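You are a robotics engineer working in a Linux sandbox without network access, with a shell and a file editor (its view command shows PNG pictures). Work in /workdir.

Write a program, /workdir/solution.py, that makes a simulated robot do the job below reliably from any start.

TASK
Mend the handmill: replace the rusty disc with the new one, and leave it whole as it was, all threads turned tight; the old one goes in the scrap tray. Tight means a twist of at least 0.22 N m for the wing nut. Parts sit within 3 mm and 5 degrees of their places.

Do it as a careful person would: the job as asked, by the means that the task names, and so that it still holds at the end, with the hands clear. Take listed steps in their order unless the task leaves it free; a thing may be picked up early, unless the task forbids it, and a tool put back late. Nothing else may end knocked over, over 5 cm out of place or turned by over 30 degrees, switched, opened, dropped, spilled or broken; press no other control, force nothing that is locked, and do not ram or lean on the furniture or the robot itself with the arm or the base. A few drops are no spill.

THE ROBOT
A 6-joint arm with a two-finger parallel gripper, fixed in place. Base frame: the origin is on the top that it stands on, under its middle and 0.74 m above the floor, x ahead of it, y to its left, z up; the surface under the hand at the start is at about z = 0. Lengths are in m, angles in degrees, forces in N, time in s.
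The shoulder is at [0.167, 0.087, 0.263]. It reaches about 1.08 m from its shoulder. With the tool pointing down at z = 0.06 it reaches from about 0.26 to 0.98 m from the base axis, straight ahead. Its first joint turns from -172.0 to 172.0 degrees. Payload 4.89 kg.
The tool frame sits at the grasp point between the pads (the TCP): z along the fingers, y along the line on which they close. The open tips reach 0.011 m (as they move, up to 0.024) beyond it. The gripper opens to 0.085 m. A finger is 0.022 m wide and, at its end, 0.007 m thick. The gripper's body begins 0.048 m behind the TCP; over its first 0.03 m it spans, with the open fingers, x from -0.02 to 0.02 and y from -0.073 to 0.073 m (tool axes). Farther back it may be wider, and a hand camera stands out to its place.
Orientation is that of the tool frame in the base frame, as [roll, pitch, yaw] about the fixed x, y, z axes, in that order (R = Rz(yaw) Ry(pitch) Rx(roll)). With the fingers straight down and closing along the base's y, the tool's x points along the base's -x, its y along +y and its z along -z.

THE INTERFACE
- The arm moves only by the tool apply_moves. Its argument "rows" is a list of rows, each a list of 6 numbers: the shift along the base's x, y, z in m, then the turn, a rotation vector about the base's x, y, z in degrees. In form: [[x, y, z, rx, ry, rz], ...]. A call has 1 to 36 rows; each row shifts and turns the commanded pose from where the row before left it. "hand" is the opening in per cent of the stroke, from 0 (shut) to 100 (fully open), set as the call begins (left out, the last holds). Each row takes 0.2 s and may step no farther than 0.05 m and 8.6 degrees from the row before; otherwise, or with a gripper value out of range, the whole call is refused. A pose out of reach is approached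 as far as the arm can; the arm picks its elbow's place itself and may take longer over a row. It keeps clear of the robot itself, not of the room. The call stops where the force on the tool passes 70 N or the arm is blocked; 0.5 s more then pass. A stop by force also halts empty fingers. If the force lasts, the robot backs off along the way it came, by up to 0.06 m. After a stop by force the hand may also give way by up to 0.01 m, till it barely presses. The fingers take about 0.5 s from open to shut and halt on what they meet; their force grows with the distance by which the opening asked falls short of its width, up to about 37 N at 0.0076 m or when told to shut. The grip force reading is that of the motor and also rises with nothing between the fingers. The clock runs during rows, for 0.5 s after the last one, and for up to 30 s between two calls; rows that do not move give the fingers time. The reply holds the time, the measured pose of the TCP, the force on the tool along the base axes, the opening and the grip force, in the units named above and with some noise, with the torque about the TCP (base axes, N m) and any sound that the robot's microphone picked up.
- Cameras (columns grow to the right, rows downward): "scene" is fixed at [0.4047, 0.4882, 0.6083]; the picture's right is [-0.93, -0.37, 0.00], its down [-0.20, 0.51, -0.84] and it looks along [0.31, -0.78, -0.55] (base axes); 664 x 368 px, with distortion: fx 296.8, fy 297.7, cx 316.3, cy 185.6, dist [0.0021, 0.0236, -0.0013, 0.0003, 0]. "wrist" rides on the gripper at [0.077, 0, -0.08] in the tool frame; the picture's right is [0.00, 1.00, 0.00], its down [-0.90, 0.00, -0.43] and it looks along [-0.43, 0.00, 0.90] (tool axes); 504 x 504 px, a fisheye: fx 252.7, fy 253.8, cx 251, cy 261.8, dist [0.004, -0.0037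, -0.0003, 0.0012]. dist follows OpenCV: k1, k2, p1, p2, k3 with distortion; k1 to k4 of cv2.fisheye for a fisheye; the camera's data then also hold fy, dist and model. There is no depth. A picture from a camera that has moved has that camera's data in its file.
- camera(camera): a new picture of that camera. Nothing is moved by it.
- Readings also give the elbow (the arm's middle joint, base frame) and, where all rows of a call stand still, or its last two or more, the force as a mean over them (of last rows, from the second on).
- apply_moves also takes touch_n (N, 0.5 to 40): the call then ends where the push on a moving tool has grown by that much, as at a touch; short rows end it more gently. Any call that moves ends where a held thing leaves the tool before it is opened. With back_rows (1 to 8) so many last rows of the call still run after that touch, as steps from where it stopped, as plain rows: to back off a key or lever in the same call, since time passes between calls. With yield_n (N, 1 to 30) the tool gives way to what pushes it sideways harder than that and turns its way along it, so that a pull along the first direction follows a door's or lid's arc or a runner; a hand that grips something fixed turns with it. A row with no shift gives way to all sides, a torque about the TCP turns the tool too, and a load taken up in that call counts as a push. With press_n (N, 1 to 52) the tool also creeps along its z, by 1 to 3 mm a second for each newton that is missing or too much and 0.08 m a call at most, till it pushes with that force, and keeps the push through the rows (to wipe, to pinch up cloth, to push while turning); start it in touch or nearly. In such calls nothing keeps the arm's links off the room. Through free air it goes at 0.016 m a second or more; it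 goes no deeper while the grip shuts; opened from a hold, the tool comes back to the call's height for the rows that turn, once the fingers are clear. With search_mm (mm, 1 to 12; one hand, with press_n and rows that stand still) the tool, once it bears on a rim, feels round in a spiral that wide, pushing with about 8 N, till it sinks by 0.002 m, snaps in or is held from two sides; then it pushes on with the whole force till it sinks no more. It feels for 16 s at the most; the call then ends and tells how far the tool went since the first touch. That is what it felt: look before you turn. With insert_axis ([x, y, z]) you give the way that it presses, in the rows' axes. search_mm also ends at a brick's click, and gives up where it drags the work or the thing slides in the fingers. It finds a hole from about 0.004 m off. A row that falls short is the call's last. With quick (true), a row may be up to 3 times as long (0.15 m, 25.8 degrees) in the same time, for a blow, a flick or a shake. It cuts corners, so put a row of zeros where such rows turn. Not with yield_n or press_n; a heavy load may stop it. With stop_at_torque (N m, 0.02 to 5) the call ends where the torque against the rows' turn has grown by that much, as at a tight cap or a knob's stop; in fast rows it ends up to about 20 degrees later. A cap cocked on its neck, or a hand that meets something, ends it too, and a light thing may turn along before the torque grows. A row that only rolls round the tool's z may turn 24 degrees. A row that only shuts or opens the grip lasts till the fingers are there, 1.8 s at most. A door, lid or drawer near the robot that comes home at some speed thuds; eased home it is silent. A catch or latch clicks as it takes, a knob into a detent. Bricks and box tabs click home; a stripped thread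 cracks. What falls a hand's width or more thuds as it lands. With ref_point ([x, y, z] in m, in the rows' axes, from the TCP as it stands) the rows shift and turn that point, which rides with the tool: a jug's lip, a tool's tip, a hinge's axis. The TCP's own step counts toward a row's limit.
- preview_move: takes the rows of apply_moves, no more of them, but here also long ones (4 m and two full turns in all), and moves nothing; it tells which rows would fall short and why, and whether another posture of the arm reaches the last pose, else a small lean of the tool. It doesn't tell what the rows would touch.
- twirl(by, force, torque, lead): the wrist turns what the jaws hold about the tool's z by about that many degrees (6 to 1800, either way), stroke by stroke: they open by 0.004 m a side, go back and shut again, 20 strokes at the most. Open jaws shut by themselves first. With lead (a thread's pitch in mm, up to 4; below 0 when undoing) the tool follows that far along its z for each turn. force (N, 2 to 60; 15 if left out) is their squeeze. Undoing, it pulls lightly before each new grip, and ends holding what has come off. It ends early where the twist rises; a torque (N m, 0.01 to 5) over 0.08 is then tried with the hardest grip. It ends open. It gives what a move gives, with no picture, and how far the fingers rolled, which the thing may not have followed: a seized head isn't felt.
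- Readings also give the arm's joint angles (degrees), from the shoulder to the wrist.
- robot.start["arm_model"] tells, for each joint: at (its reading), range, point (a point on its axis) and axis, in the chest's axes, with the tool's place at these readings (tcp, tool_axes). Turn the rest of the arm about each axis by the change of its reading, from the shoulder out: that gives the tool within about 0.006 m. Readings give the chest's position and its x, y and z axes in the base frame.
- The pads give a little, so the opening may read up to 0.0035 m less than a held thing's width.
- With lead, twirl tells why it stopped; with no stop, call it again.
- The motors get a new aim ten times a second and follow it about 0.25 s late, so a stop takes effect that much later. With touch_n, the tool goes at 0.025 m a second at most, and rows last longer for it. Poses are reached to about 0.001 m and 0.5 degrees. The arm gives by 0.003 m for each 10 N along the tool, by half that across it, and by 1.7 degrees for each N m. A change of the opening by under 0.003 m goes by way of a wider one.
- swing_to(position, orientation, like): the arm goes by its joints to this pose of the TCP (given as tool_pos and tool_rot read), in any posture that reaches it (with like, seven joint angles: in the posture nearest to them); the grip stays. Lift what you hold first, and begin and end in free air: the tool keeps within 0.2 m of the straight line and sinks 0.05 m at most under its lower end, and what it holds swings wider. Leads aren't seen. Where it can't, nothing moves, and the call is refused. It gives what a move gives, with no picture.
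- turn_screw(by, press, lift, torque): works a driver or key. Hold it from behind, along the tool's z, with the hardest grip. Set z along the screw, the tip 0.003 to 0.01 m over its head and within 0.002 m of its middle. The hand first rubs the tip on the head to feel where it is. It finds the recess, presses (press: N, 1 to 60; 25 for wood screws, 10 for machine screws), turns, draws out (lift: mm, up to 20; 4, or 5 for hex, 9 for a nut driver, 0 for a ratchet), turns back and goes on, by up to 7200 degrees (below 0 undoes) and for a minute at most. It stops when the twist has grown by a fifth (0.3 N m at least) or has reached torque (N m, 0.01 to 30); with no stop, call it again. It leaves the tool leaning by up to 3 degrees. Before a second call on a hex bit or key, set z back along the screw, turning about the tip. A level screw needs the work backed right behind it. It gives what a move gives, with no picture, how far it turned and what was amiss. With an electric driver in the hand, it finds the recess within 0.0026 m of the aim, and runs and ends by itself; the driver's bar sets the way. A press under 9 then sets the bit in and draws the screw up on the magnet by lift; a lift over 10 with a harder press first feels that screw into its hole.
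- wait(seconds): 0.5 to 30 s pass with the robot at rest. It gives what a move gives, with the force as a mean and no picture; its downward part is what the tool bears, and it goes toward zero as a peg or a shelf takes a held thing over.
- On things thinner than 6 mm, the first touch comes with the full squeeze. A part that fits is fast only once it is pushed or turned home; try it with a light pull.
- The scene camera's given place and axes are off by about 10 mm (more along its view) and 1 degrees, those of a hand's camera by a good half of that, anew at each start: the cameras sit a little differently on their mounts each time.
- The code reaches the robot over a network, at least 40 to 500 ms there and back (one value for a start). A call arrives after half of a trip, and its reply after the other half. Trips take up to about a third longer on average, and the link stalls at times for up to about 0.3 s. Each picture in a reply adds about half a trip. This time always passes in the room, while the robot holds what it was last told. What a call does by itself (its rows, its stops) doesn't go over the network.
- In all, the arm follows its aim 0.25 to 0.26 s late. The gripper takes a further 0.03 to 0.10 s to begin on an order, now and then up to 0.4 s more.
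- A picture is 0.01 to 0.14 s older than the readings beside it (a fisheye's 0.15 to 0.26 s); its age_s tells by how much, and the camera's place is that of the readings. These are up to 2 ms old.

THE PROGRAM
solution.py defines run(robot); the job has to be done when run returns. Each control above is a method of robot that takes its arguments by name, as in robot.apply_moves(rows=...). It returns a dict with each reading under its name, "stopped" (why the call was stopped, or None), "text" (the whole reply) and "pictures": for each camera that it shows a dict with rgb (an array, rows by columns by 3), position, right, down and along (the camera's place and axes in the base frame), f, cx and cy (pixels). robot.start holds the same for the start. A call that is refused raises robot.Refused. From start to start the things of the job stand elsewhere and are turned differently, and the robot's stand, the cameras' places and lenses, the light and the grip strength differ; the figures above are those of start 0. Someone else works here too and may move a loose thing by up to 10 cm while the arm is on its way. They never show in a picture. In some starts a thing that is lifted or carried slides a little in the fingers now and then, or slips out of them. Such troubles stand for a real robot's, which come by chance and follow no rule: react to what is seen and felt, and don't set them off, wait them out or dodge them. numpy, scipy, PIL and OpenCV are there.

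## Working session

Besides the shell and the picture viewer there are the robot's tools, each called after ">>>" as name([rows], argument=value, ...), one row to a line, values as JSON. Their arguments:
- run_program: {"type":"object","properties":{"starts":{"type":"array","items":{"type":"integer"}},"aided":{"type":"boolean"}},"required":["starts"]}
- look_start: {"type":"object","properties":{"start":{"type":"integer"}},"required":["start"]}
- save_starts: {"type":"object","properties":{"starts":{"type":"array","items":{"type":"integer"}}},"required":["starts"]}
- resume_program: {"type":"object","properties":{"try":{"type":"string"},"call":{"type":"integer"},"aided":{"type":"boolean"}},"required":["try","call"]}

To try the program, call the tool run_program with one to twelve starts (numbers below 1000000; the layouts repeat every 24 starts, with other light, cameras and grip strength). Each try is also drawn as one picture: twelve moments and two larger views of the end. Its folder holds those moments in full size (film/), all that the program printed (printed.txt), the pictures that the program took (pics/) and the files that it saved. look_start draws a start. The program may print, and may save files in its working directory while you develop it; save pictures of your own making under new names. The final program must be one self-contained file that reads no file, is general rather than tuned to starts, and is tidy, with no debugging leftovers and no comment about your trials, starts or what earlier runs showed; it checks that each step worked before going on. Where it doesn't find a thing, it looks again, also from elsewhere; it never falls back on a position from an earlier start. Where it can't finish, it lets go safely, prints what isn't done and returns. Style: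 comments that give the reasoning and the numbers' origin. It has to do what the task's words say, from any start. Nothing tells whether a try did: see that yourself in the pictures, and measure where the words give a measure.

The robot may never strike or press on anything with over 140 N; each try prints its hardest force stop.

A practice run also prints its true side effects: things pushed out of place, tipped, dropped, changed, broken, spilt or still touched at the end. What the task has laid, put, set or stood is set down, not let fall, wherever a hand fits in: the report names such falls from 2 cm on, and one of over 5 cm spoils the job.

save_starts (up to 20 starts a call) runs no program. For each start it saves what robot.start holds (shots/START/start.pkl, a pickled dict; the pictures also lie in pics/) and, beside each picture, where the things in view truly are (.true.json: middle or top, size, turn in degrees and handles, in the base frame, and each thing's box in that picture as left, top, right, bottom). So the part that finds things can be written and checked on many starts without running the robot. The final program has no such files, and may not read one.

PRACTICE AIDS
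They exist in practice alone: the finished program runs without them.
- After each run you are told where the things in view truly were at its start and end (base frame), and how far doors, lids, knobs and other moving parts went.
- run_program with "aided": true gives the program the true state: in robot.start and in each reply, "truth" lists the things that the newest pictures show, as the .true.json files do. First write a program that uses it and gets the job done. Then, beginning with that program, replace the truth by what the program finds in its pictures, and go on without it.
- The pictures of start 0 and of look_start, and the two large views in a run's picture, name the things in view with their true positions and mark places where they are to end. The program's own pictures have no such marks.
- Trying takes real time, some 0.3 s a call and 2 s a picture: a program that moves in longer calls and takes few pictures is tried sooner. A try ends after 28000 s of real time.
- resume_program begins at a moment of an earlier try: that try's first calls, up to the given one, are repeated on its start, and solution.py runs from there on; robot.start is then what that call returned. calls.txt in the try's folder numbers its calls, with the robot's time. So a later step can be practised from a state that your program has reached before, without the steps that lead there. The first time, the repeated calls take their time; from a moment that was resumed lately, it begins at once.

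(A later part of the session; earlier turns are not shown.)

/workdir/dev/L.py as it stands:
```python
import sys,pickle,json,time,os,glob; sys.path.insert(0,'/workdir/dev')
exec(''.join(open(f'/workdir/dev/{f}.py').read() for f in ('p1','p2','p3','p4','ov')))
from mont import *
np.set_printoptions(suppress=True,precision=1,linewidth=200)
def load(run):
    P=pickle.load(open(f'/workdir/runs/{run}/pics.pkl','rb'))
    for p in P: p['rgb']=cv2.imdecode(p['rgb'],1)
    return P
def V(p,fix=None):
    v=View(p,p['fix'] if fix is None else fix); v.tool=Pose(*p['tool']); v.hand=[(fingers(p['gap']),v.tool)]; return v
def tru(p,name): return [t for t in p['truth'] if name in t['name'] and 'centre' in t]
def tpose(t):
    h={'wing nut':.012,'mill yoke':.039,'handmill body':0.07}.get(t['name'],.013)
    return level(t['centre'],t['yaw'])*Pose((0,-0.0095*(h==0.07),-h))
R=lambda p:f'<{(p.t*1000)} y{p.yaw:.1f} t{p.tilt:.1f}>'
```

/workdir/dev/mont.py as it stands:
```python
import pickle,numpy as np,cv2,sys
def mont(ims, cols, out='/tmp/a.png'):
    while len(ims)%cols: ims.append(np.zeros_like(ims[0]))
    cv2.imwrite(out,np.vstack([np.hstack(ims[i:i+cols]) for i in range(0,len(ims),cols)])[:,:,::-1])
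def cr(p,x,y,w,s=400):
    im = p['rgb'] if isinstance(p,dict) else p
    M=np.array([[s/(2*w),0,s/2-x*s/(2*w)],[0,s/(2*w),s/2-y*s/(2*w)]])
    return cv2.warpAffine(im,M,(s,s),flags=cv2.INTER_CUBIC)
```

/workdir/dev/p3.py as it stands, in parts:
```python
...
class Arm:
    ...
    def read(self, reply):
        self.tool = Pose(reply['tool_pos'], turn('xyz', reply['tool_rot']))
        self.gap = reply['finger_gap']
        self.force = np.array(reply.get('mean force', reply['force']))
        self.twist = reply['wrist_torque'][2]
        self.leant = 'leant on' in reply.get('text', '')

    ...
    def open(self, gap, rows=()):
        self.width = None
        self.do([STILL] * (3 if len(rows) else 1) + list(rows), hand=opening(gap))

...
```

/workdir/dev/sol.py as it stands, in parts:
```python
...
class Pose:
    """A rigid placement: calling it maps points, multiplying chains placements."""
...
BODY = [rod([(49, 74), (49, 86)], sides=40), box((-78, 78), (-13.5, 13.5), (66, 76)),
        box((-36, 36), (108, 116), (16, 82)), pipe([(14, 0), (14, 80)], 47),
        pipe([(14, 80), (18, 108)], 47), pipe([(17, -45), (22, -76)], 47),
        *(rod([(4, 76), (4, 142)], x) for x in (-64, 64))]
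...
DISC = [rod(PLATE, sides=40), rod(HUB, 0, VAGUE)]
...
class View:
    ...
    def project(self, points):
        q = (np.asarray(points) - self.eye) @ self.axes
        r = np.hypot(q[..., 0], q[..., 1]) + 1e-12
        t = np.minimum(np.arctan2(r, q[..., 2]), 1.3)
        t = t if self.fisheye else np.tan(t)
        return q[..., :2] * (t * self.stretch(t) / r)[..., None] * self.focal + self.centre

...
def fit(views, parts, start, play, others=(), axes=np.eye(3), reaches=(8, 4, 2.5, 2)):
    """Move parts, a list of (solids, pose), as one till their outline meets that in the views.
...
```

View /workdir/dev/o.png

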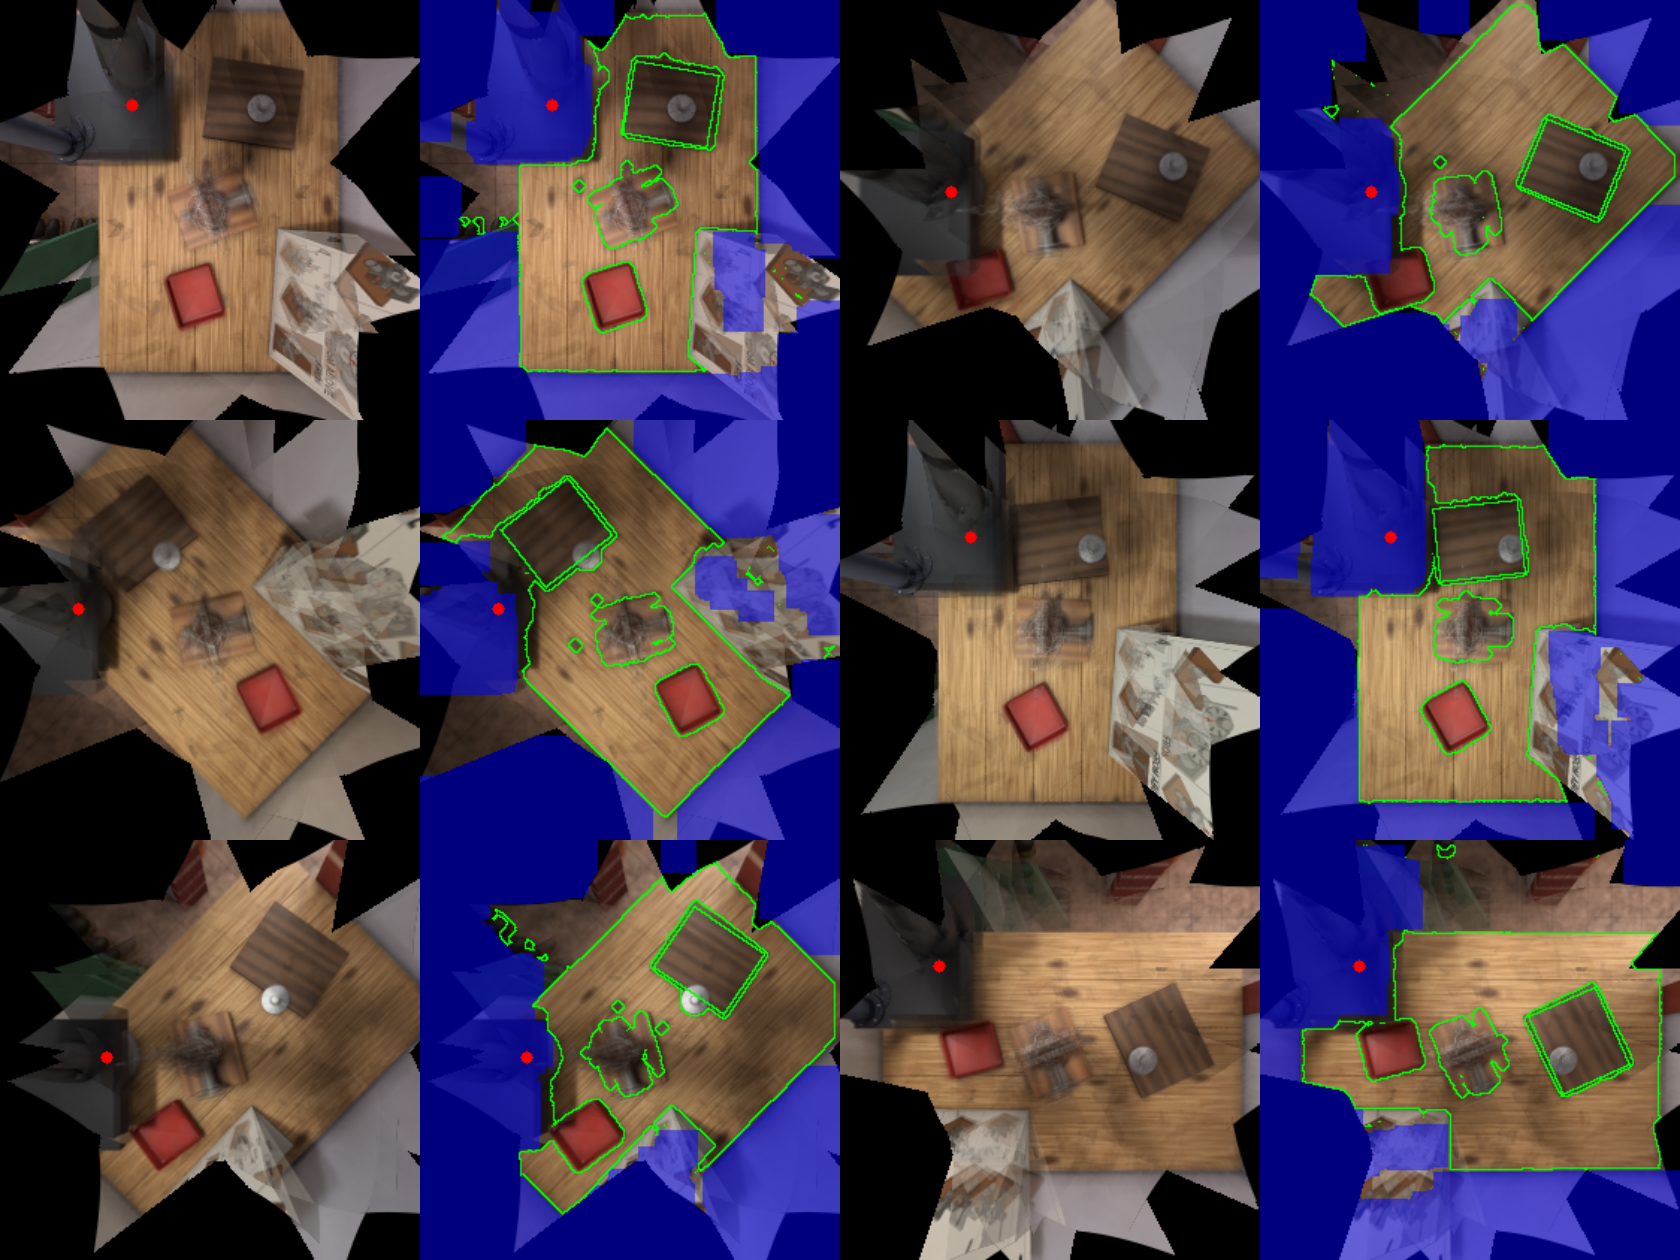

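```bash
cd /workdir/runs; for s in 120 121 123 125; do echo "=== $s"; grep -v "^  #" 025_start$s/log.txt | grep -E "DROPPED|lose|make_out|locate:|RAISED" | cut -c1-170 | tail -24; done
```

```text
=== 120
400s locate: rusty disc <138.8 -287.1 0.9 y0.0 t0.0> err [-0.2  1.9 -3.1] yaw -11.0 truetilt 0
411s make_out: <732.1 78.4 11.2 y10.4 t0.0> 1.00
411s locate: new disc <732.1 78.4 11.2 y10.4 t0.0> err [0.1 0.4 1.2] yaw 0.4 truetilt 0
416s close_on: new disc True
DROPPED new disc in take row 3/4 at [732.3  77.7  67.2]
420s take RAISED Slipped 
421s lose: new disc [([0.731, 0.076, 0.023], 100.0, 0)]
431s make_out: <730.6 76.9 10.9 y10.3 t0.0> 1.00
431s locate: new disc <730.6 76.9 10.9 y10.3 t0.0> err [-0.4  0.9  0.9] yaw 0.3 truetilt 0
437s close_on: new disc True
438s take RAISED Slipped 
439s lose: new disc [([0.733, 0.075, 0.023], 100.0, 0)]
449s make_out: <732.6 76.2 11.1 y10.2 t0.0> 1.00
449s locate: new disc <732.6 76.2 11.1 y10.2 t0.0> err [-0.4  1.2  1.1] yaw 0.2 truetilt 0
455s close_on: new disc True
DROPPED new disc in fit_part.travel row 31/32 at [353.4 -72.2 155.2]
466s fit_part RAISED Slipped 
467s lose: new disc [([0.354, -0.074, 0.112], 51.0, 8)]
482s make_out: <329.5 -12.9 4.7 y-14.0 t0.0> 0.12
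482s make_out: <359.3 -189.9 8.5 y16.0 t11.6> 0.09
482s make_out: <272.3 -64.8 0.5 y12.4 t6.1> 0.18
503s make_out: <414.3 -333.2 5.6 y-19.0 t11.0> 0.19
508s locate RAISED Stuck something is in the way of the arm
508s move RAISED Stuck something is in the way of the arm
=== 121
528s locate: yoke <511.4 -469.4 0.1 y80.4 t0.0> err [0.4 1.6 0.1] yaw 0.4 truetilt 0
535s close_on: yoke True
DROPPED yoke in take row 1/10 at [ 510.2 -469.2   92. ]
DROPPED yoke in fit_part.travel row 17/30 at [ 514.5 -245.2  249.7]
547s fit_part RAISED Slipped 
548s lose: yoke [([0.517, -0.243, 0.039], -90.0, 0)]
566s make_out: <517.3 -242.1 0.7 y89.5 t0.0> 0.77
571s make_out: <517.1 -242.0 -1.0 y89.7 t0.0> 0.85
571s locate: yoke <517.1 -242.0 -1.0 y89.7 t0.0> err [ 0.1  1.  -1. ] yaw -0.3 truetilt 0
578s close_on: yoke True
612s make_out: <381.4 -309.4 -0.3 y2.2 t0.0> 0.90
612s locate: wing nut <381.4 -309.4 -0.3 y2.2 t0.0> err [-0.6  1.6 -0.3] yaw 0.2 truetilt 0
621s close_on: wing nut True
DROPPED wing nut in screw_on.start_thread.travel row 2/7 at [468.9  -9.5 250.5]
636s start_thread RAISED Slipped 
636s screw_on RAISED Slipped 
637s lose: wing nut [([0.466, -0.021, 0.032], -72.0, 0), ([0.48, 0.171, 0.012], 83.0, 0)]
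660s make_out: <464.3 -20.5 15.3 y107.4 t0.0> 0.50
679s make_out: <465.9 -20.5 19.4 y108.4 t0.0> 0.51
686s make_out: <655.2 4.9 8.3 y134.4 t0.0> 0.21
686s make_out: <747.7 -85.0 5.3 y123.8 t0.0> 0.21
686s make_out: <610.4 51.1 5.2 y141.8 t0.0> 0.23
694s locate RAISED Stuck something is in the way of the arm
694s move RAISED Stuck something is in the way of the arm
=== 123
321s close_on: yoke True
349s close_on: rusty disc True
370s make_out: <219.4 -594.3 3.8 y0.0 t0.0> 0.96
370s locate: rusty disc <219.4 -594.3 3.8 y0.0 t0.0> err [-0.6 -0.3 -0.2] yaw 0.0 truetilt 0
381s make_out: <402.5 -49.9 8.7 y9.9 t0.0> 1.00
381s locate: new disc <402.5 -49.9 8.7 y9.9 t0.0> err [-0.5  0.1 -1.3] yaw -0.1 truetilt 0
388s close_on: new disc True
DROPPED new disc in fit_part.travel row 20/28 at [ 302.2 -285.2  249.4]
397s fit_part RAISED Slipped 
398s lose: new disc [([0.46, -0.153, 0.021], 179.0, 10)]
408s make_out: <460.3 -151.3 6.9 y-1.2 t10.4> 0.96
412s make_out: <460.6 -151.3 6.5 y-0.8 t9.2> 0.98
416s make_out: <387.0 -319.7 7.1 y-9.8 t0.0> 0.04
416s make_out: <199.7 -313.3 6.7 y-15.5 t0.0> 0.07
441s locate RAISED Stuck something is in the way of the arm
441s move RAISED Stuck something is in the way of the arm
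=== 125
456s close_on: rusty disc True
DROPPED rusty disc in scrap.locate_tray.look_at.travel row 3/11 at [ 213.4 -243.6  133.5]
462s locate_tray RAISED Slipped 
462s scrap RAISED Slipped 
463s lose: rusty disc [([0.213, -0.244, 0.017], 124.0, 0)]
467s make_out: <212.7 -244.6 5.0 y0.0 t0.0> 0.96
467s locate: rusty disc <212.7 -244.6 5.0 y0.0 t0.0> err [-0.3 -0.6  1. ] yaw 11.0 truetilt 0
473s close_on: rusty disc True
495s make_out: <213.9 -245.9 3.9 y0.0 t0.0> 0.97
495s locate: rusty disc <213.9 -245.9 3.9 y0.0 t0.0> err [-0.1  0.1 -0.1] yaw 11.0 truetilt 0
507s make_out: <559.9 186.9 8.4 y17.0 t10.0> 1.00
507s locate: new disc <559.9 186.9 8.4 y17.0 t10.0> err [ 0.7 -0.1 -0.8] yaw 0.0 truetilt 11
514s close_on: new disc True
DROPPED new disc in fit_part.travel row 25/26 at [369.1  25.3 154.6]
524s fit_part RAISED Slipped 
525s lose: new disc [([0.367, 0.023, 0.112], -33.0, 4)]
539s make_out: <341.1 55.0 1.1 y17.7 t0.0> 0.08
543s make_out: <344.1 72.0 3.1 y14.8 t0.0> 0.12
543s make_out: <387.1 -95.3 5.1 y20.7 t0.0> 0.08
543s make_out: <299.1 6.8 2.0 y-0.2 t0.0> 0.09
564s make_out: <584.5 -244.6 2.1 y-13.8 t7.1> 0.13
564s make_out: <589.0 -339.8 9.0 y19.6 t0.0> 0.12
572s locate RAISED Stuck something is in the way of the arm
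572s move RAISED Stuck something is in the way of the arm
```

```bash
cd /workdir/dev; cat ov.py; cat > t1.py <<'E'
exec(open('/workdir/dev/L.py').read())
ims=[]
for s,t0 in ((138,457),(120,467),(125,525),(138,432)):
    P=load(f'025_start{s}')
    Q=[p for p in P if p['time']>=t0 and p['tag'].startswith('locate_mill')][:2]
    views=[V(p) for p in Q]
    mill=tpose(tru(Q[0],'body')[0]); print(s,[p['time'] for p in Q], tru(Q[0],'new disc'))
    others=[(BODY,mill)]
    for dz in (0,0.007,0.013):
      for oth in (others,[]):
        pose,share=fit(views,[(DISC,Pose())],mill*Pose((0,0,0.086+dz)),(4,4,6,8,8,6),oth)
        print('  ',dz,len(oth),R(pose),round(share,2))
    for v in views:
        c=v.project(mill((0,0,0.1))); ims.append(cr(v.picture,*c,110,400))
mont(ims,4,'/workdir/dev/o.png')
E
python3 t1.py
```

```text
def overlay(v,parts,pose,others=(),size=500,pad=10):
    scene=[(s,pose*p) for s,p in parts]+list(others)+v.hand
    P,out=outline(v,scene,len(parts)); px=v.project(P); e,ok=edges(v,px,out,3)
    a=v.project(np.vstack([q(s.corners) for ss,q in scene[:len(parts)] for s in ss]))
    c=(a.min(0)+a.max(0))/2; w=(a.max(0)-a.min(0)).max()/2+pad; s=size/(2*w)
    im=cv2.warpAffine(v.picture['rgb'],np.array([[s,0,size/2-c[0]*s],[0,s,size/2-c[1]*s]]),(size,size),flags=cv2.INTER_CUBIC)
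    im=np.clip(255*(im/255.)**0.7,0,255).astype(np.uint8)
    for p,ee,o in zip(px,e,ok):
        q=((p-c)*s+size/2).round().astype(int)
        cv2.circle(im,tuple(map(int,q)),0,(255,0,255) if not o else (0,255,0) if abs(ee)<1 else (255,0,0) if ee<0 else (0,90,255),-1)
    return im
138 [458.1, 459.5] [{'name': 'new disc', 'centre': [0.426, -0.307, 0.099], 'size': [0.09, 0.09, 0.026], 'yaw': -2.0, 'tilt': 0, 'foot_top_z': [0.086, 0.112]}]
   0 1 <[ 425.2 -307.5   86. ] y179.0 t0.0> 0.0
   0 0 <[ 426.2 -310.2   89.4] y179.3 t14.8> 0.37
   0.007 1 <[ 426.1 -306.8   87.2] y179.8 t5.5> 0.0
   0.007 0 <[ 426.6 -310.2   90.1] y-179.6 t15.7> 0.39
   0.013 1 <[ 422.5 -308.1   96.3] y178.9 t3.2> 0.16
   0.013 0 <[ 427.3 -310.1   91.2] y-179.3 t17.1> 0.38
120 [469.0, 470.1] [{'name': 'new disc', 'centre': [0.354, -0.074, 0.112], 'size': [0.09, 0.09, 0.026], 'yaw': 51.0, 'tilt': 8, 'foot_top_z': [0.09, 0.133]}]
   0 1 <[353.2 -71.5  86. ] y-175.0 t0.0> 0.0
   0 0 <[360.6 -72.9 104.3] y-173.6 t15.6> 0.57
   0.007 1 <[352.1 -70.3  97. ] y-175.3 t5.5> 0.98
   0.007 0 <[360.7 -72.9 104.6] y-173.6 t15.4> 0.57
   0.013 1 <[353.  -70.8  98.3] y-175.5 t6.5> 0.98
   0.013 0 <[360.7 -73.  104.8] y-173.8 t15.4> 0.58
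125 [528.5, 529.9] [{'name': 'new disc', 'centre': [0.367, 0.023, 0.112], 'size': [0.09, 0.09, 0.026], 'yaw': -33.0, 'tilt': 4, 'foot_top_z': [0.094, 0.129]}]
   0 1 <[365.9  21.3  86. ] y-167.0 t0.0> 0.0
   0 0 <[368.7  19.8 103.1] y-165.9 t12.6> 0.56
   0.007 1 <[365.9  22.1  98.4] y-166.9 t3.9> 1.0
   0.007 0 <[368.8  19.7 103.3] y-166.2 t13.0> 0.56
   0.013 1 <[366.1  22.2  98.9] y-167.2 t3.9> 1.0
   0.013 0 <[368.9  19.6 103.5] y-165.7 t13.2> 0.57
138 [434.8, 436.3] [{'name': 'new disc', 'centre': [0.669, -0.339, 0.023], 'size': [0.09, 0.09, 0.026], 'yaw': 36.0, 'tilt': 0, 'foot_top_z': [0.01, 0.036]}]
   0 1 <[ 425.2 -306.5   86. ] y179.0 t0.0> 0.0
   0 0 <[ 425.8 -310.2   89.8] y179.3 t14.8> 0.38
   0.007 1 <[ 426.2 -306.2   87. ] y179.5 t5.8> 0.0
   0.007 0 <[ 426.9 -310.2   91.7] y-179.7 t17.8> 0.4
   0.013 1 <[ 422.2 -307.    96.2] y178.4 t4.3> 0.33
   0.013 0 <[ 428.5 -310.7   95.5] y-178.7 t23.8> 0.47
```

View /workdir/dev/o.png

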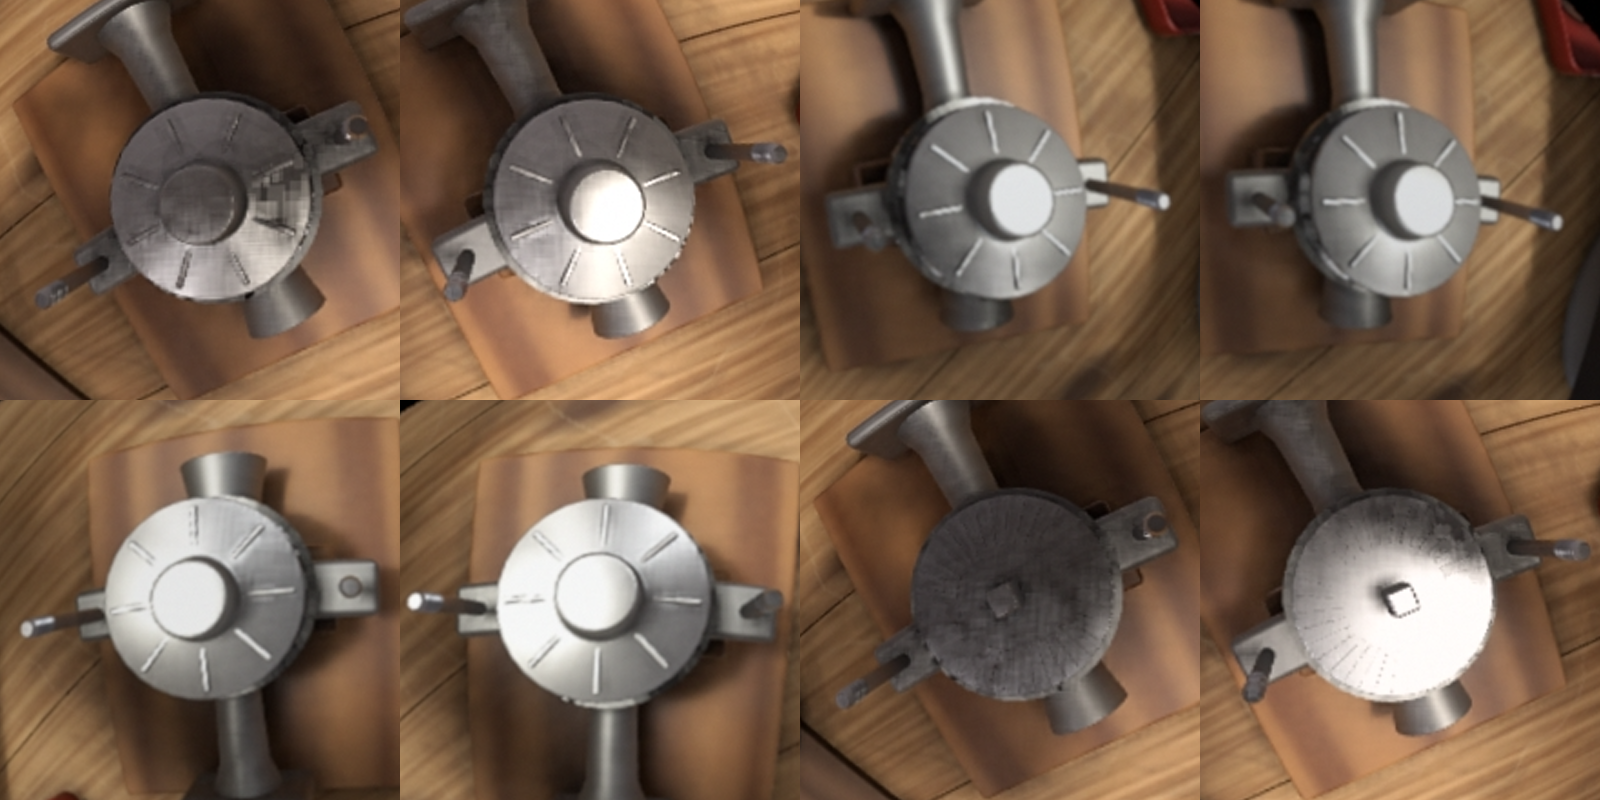

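```bash
cd /workdir/runs; ls -d 0* | sed 's/_start.*//' | uniq -c | tr '\n' ' '; echo; for f in 02[0-5]*/log.txt 01[5-9]*/log.txt; do python3 - "$f" <<'E'
import sys,re
L=open(sys.argv[1]).read().split('\n')
for i,l in enumerate(L):
    if ' lose:' in l:
        pre=L[max(0,i-12):i]
        if any('DROPPED' in p for p in pre[-7:]): continue
        st=[p for p in pre if 'RAISED' in p]
        print(sys.argv[1][:14], l[:110], '|', st[0].split()[1] if st else '')
E
done
```

```text
      1 003       1 004       1 005       1 006       1 007       1 008       1 009       1 010       8 011       4 013       1 014       1 015       4 016       2 017       1 018       1 019       1 020       3 021      12 022      12 023      12 024      12 025 
022_start10/lo 568s lose: yoke  | take
022_start14/lo 544s lose: yoke  | take
023_start1/log 320s lose: yoke  | set_down
023_start1/log 349s lose: yoke  | take
023_start1/log 389s lose: rusty disc  | locate_tray
023_start1/log 489s lose: yoke  | fit_part
023_start23/lo 346s lose: rusty disc  | take
024_start102/l 550s lose: wing nut  | take
024_start107/l 415s lose: new disc  | take
024_start12/lo 358s lose: yoke  | take
025_start120/l 439s lose: new disc [([0.733, 0.075, 0.023], 100.0, 0)] | take
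025_start122/l 543s lose: yoke [([0.501, 0.55, 0.039], 20.0, 0)] | take
025_start128/l 317s lose: wing nut [([0.631, -0.209, 0.022], -140.0, 0), ([0.314, -0.165, 0.148], -162.0, 0)] | unscrew
025_start128/l 338s lose: wing nut [([0.631, -0.209, 0.022], -140.0, 0), ([0.314, -0.165, 0.148], -165.0, 0)] | unscrew
025_start128/l 549s lose: yoke [([0.57, -0.414, 0.039], 141.0, 0)] | fit_part
025_start131/l 465s lose: new disc [([0.071, 0.412, 0.023], -52.0, 0)] | fit_part
025_start134/l 314s lose: wing nut [([0.4, -0.548, 0.012], 1.0, 0), ([0.278, -0.404, 0.147], -9.0, 0)] | unscrew
025_start134/l 333s lose: wing nut [([0.4, -0.548, 0.012], 1.0, 0), ([0.278, -0.404, 0.147], -13.0, 0)] | unscrew
025_start138/l 372s lose: yoke [([0.471, -0.046, 0.039], -144.0, 0)] | set_down
025_start141/l 204s lose: wing nut [([0.456, -0.081, 0.147], 39.0, 0), ([0.479, -0.206, 0.14], -79.0, 0)] | unscrew
```

```bash
cd /workdir/runs; grep -B9 "313s unscrew RAISED" 025_start134/log.txt | cut -c1-250; echo;  grep -B14 "204s lose" 025_start141/log.txt | cut -c1-250; echo; grep -B10 "317s lose" 025_start128/log.txt | cut -c1-250; echo; grep -B12 "398s lose" 025_start123/log.txt | cut -c1-330
```

```text
296s locate: wing nut <277.5 -404.2 137.5 y-1.9 t0.0> err [-0.5 -0.2  1.5] yaw -0.9 truetilt 0
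  #164 297s unscrew.nut_on.look_at.travel n2 dz23.6 rz-0  -> [ 335.5 -360.1  225.5] j-141.3 F[ 0.1  0.  -0.2] T[0.04, 0.05, 0.02] g60.0/0 
  #167 299s unscrew.nut_on.look_at.travel n4 dz-0.1 rz-0  -> [ 257.8 -334.4  225. ] j-151.1 F[0.7 0.3 1. ] T[-0.01, 0.02, 0.0] g60.0/0 
299s nut_on: <277.5 -404.1 136.5 y-1.2 t0.0> err [-0.5 -0.1  0.5] yaw -0.2 truetilt 0
  #169 302s unscrew.weigh n3 dz0.0 rz0  -> [ 258.  -334.4  224.9] j-151.1 F[-0.1  0.1 -0. ] T[0.0, -0.03, 0.01] g60.0/0 
  #171 308s unscrew.straddle.travel n26 dz-33.5 rz-163 hand=68.2 -> [ 277.3 -404.8  190.9] j12.7 F[-0.4  0.5  0.2] T[0.02, -0.02, -0.02] g58.1/0 
  #172 310s unscrew.straddle.feel_down n7 dz-30.0 rz0 touch=5 -> [ 277.4 -405.1  160.3] j12.7 F[-0.3  0.3  0.4] T[-0.01, -0.01, 0.02] g58.1/0 
  #173 312s unscrew.grip n3 dz0.0 rz0 hand=35.3 -> [ 277.8 -405.2  160.8] j12.7 F[ 1.5 -0.1  1.1] T[0.0, -0.03, 0.0] g41.4/32 
  #174 313s unscrew n12 dz2.5 rz183  -> [ 277.7 -405.6  160. ] j-34.1 F[0.1 0.3 0.6] T[0.0, -0.01, 0.01] g30.0/0 stopped in row 4: the held thing left the tool; the commanded pose is now the measured one
313s unscrew RAISED Slipped 

179s lose: wing nut [([0.456, -0.081, 0.148], 49.0, 0), ([0.479, -0.206, 0.14], -80.0, 0)]
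  #97 182s locate.look_at.travel n5 dz20.3 rz-18  -> [410.8 -49.8 196.9] j-150.9 F[-0.6  0.8 -0.2] T[0.0, 0.03, 0.0] g59.6/0 
  #100 183s locate.look_at.travel n3 dz1.1 rz-1  -> [460.7  -8.1 197.7] j-140.0 F[ 0.3 -0.2  0.4] T[0.01, 0.01, 0.02] g59.6/0 
183s make_out: <455.0 -81.1 136.0 y49.4 t0.0> 0.63
183s locate: wing nut <455.0 -81.1 136.0 y49.4 t0.0> err [-1.  -0.1 -0. ] yaw 0.4 truetilt 0
  #103 186s unscrew.nut_on.look_at.travel n5 dz24.5 rz-28  -> [446.9 -23.3 222.2] j-114.8 F[-0.9 -0.4  0.8] T[0.02, 0.01, 0.01] g59.6/0 
  #106 188s unscrew.nut_on.look_at.travel n3 dz0.7 rz-2  -> [495.5 -21.5 222.6] j-110.0 F[ 0.  -0.9 -0.3] T[0.01, -0.06, 0.02] g59.6/0 
188s nut_on: <454.9 -80.7 136.0 y49.4 t0.0> err [-1.1  0.3  0. ] yaw 0.4 truetilt 0
  #108 192s unscrew.weigh n3 dz0.0 rz0  -> [495.3 -21.6 222.6] j-110.0 F[-0.1 -0.  -0. ] T[-0.01, 0.05, -0.03] g59.6/0 
  #110 197s unscrew.straddle.travel n22 dz-32.9 rz-130 hand=68.2 -> [455.  -81.7 190.4] j9.6 F[-0.9  0.2  0.5] T[0.03, 0.0, -0.06] g58.3/0 
  #111 200s unscrew.straddle.feel_down n7 dz-30.0 rz0 touch=5 -> [455.1 -80.5 160.4] j9.7 F[-0.5  0.  -0.2] T[0.01, -0.01, 0.01] g58.3/0 
  #112 202s unscrew.grip n3 dz0.0 rz0 hand=35.3 -> [455.3 -80.2 160.7] j9.6 F[0.3 0.8 0.6] T[0.07, -0.07, -0.01] g41.7/30 
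  #113 203s unscrew n12 dz2.5 rz180  -> [455.1 -82.3 160.2] j-42.0 F[ 0.  -0.5  0.2] T[-0.06, 0.03, 0.01] g29.9/0 stopped in row 4: the held thing left the tool; the commanded pose is now the measured one
203s unscrew RAISED Slipped 
  #114 204s lose.open n1 dz0.0 rz0 hand=70.6 -> [455.1 -82.3 160.2] j-42.1 F[-0.  -0.2 -0.1] T[-0.03, 0.01, 0.01] g59.9/0 
204s lose: wing nut [([0.456, -0.081, 0.147], 39.0, 0), ([0.479, -0.206, 0.14], -79.0, 0)]

299s locate: wing nut <313.6 -164.8 136.6 y24.5 t0.0> err [-0.4  0.2  0.6] yaw -0.5 truetilt 0
  #161 301s unscrew.nut_on.look_at.travel n2 dz23.9 rz1  -> [ 387.6 -123.1  224.4] j-111.6 F[-0.2 -0.6  0.1] T[0.01, 0.05, 0.01] g60.8/0 
  #164 303s unscrew.nut_on.look_at.travel n2 dz0.2 rz-7  -> [ 383.2 -134.2  224.6] j-106.1 F[ 0.3  0.2 -0.1] T[0.01, -0.02, -0.01] g60.8/0 
303s nut_on: <313.8 -164.9 136.3 y-155.0 t0.0> err [-0.2  0.1  0.3] yaw -0.0 truetilt 0
  #166 306s unscrew.weigh n3 dz0.0 rz0  -> [ 383.2 -134.1  224.6] j-106.1 F[-0.1 -0.2  0.1] T[-0.01, -0.01, 0.0] g60.8/0 
  #168 311s unscrew.straddle.travel n22 dz-33.4 rz-126 hand=68.2 -> [ 312.9 -164.3  191.6] j5.6 F[-0.8 -1.1 -0.6] T[-0.03, 0.0, 0.02] g58.3/0 
  #169 313s unscrew.straddle.feel_down n7 dz-30.0 rz0 touch=5 -> [ 313.  -164.3  160.8] j5.6 F[0.  0.6 0.1] T[-0.02, 0.03, -0.01] g58.3/0 
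  #170 314s unscrew.grip n3 dz0.0 rz0 hand=35.3 -> [ 313.4 -164.2  161.3] j5.6 F[1.8 0.7 1.1] T[0.05, -0.09, 0.01] g42.0/32 
  #171 316s unscrew n12 dz2.5 rz176  -> [ 312.9 -164.7  160.8] j-49.5 F[ 0.  -0.6 -0.2] T[-0.01, -0.03, 0.01] g30.5/0 stopped in row 4: the held thing left the tool; the commanded pose is now the measured one
316s unscrew RAISED Slipped 
  #172 317s lose.open n1 dz0.0 rz0 hand=70.6 -> [ 312.9 -164.8  160.7] j-49.9 F[-0.   0.1  0.1] T[-0.03, 0.01, 0.02] g60.7/0 
317s lose: wing nut [([0.631, -0.209, 0.022], -140.0, 0), ([0.314, -0.165, 0.148], -162.0, 0)]

381s locate: new disc <402.5 -49.9 8.7 y9.9 t0.0> err [-0.5  0.1 -1.3] yaw -0.1 truetilt 0
  #219 384s take.close_on.travel n5 dz-60.6 rz-5 hand=58.8 -> [402.2 -48.6  72.3] j-86.0 F[ 1.3  0.6 -0.3] T[0.02, 0.0, 0.0] g50.2/0 
  #220 386s take.close_on.feel_down n7 dz-30.0 rz0 touch=5 -> [402.6 -49.7  41.7] j-86.1 F[ 0.7  0.2 -0.1] T[0.01, -0.01, -0.02] g50.2/0 
  #221 388s take.close_on.grip n3 dz0.0 rz0 hand=23.5 -> [402.6 -49.7  41.8] j-86.1 F[-0.1  0.   0.8] T[0.04, 0.09, 0.03] g32.0/34 
388s close_on: new disc True
  #222 389s take n4 dz30.0 rz0  -> [401.9 -49.1  71.9] j-86.1 F[ 0.2 -0.2 -2.9] T[0.02, -0.03, 0.0] g32.0/34 
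389s take: new disc True
  #225 394s fit_part.travel n20 dz177.4 rz-49  -> [ 301.8 -285.4  249.6] j-77.0 F[ 1.   0.1 -3.6] T[0.01, 0.02, 0.01] g32.0/34 
  #226 395s fit_part.travel n2 dz0.0 rz0 hand=51.8 -> [ 302.2 -285.2  249.5] j-77.0 F[-0.2 -0.1 -0.4] T[0.02, -0.02, 0.04] g44.5/0 heard: thud
  #227 397s fit_part.travel n4 dz0.0 rz0 hand=23.5 -> [ 302.2 -285.2  249.4] j-77.0 F[0.1 0.1 0.2] T[0.01, 0.0, -0.02] g19.6/0 
DROPPED new disc in fit_part.travel row 20/28 at [ 302.2 -285.2  249.4]
397s fit_part RAISED Slipped 
  #228 398s lose.open n1 dz0.0 rz0 hand=58.8 -> [ 302.2 -285.2  249.4] j-77.0 F[ 0.2  0.  -0.1] T[0.01, 0.02, -0.04] g50.2/0 
398s lose: new disc [([0.46, -0.153, 0.021], 179.0, 10)]
```

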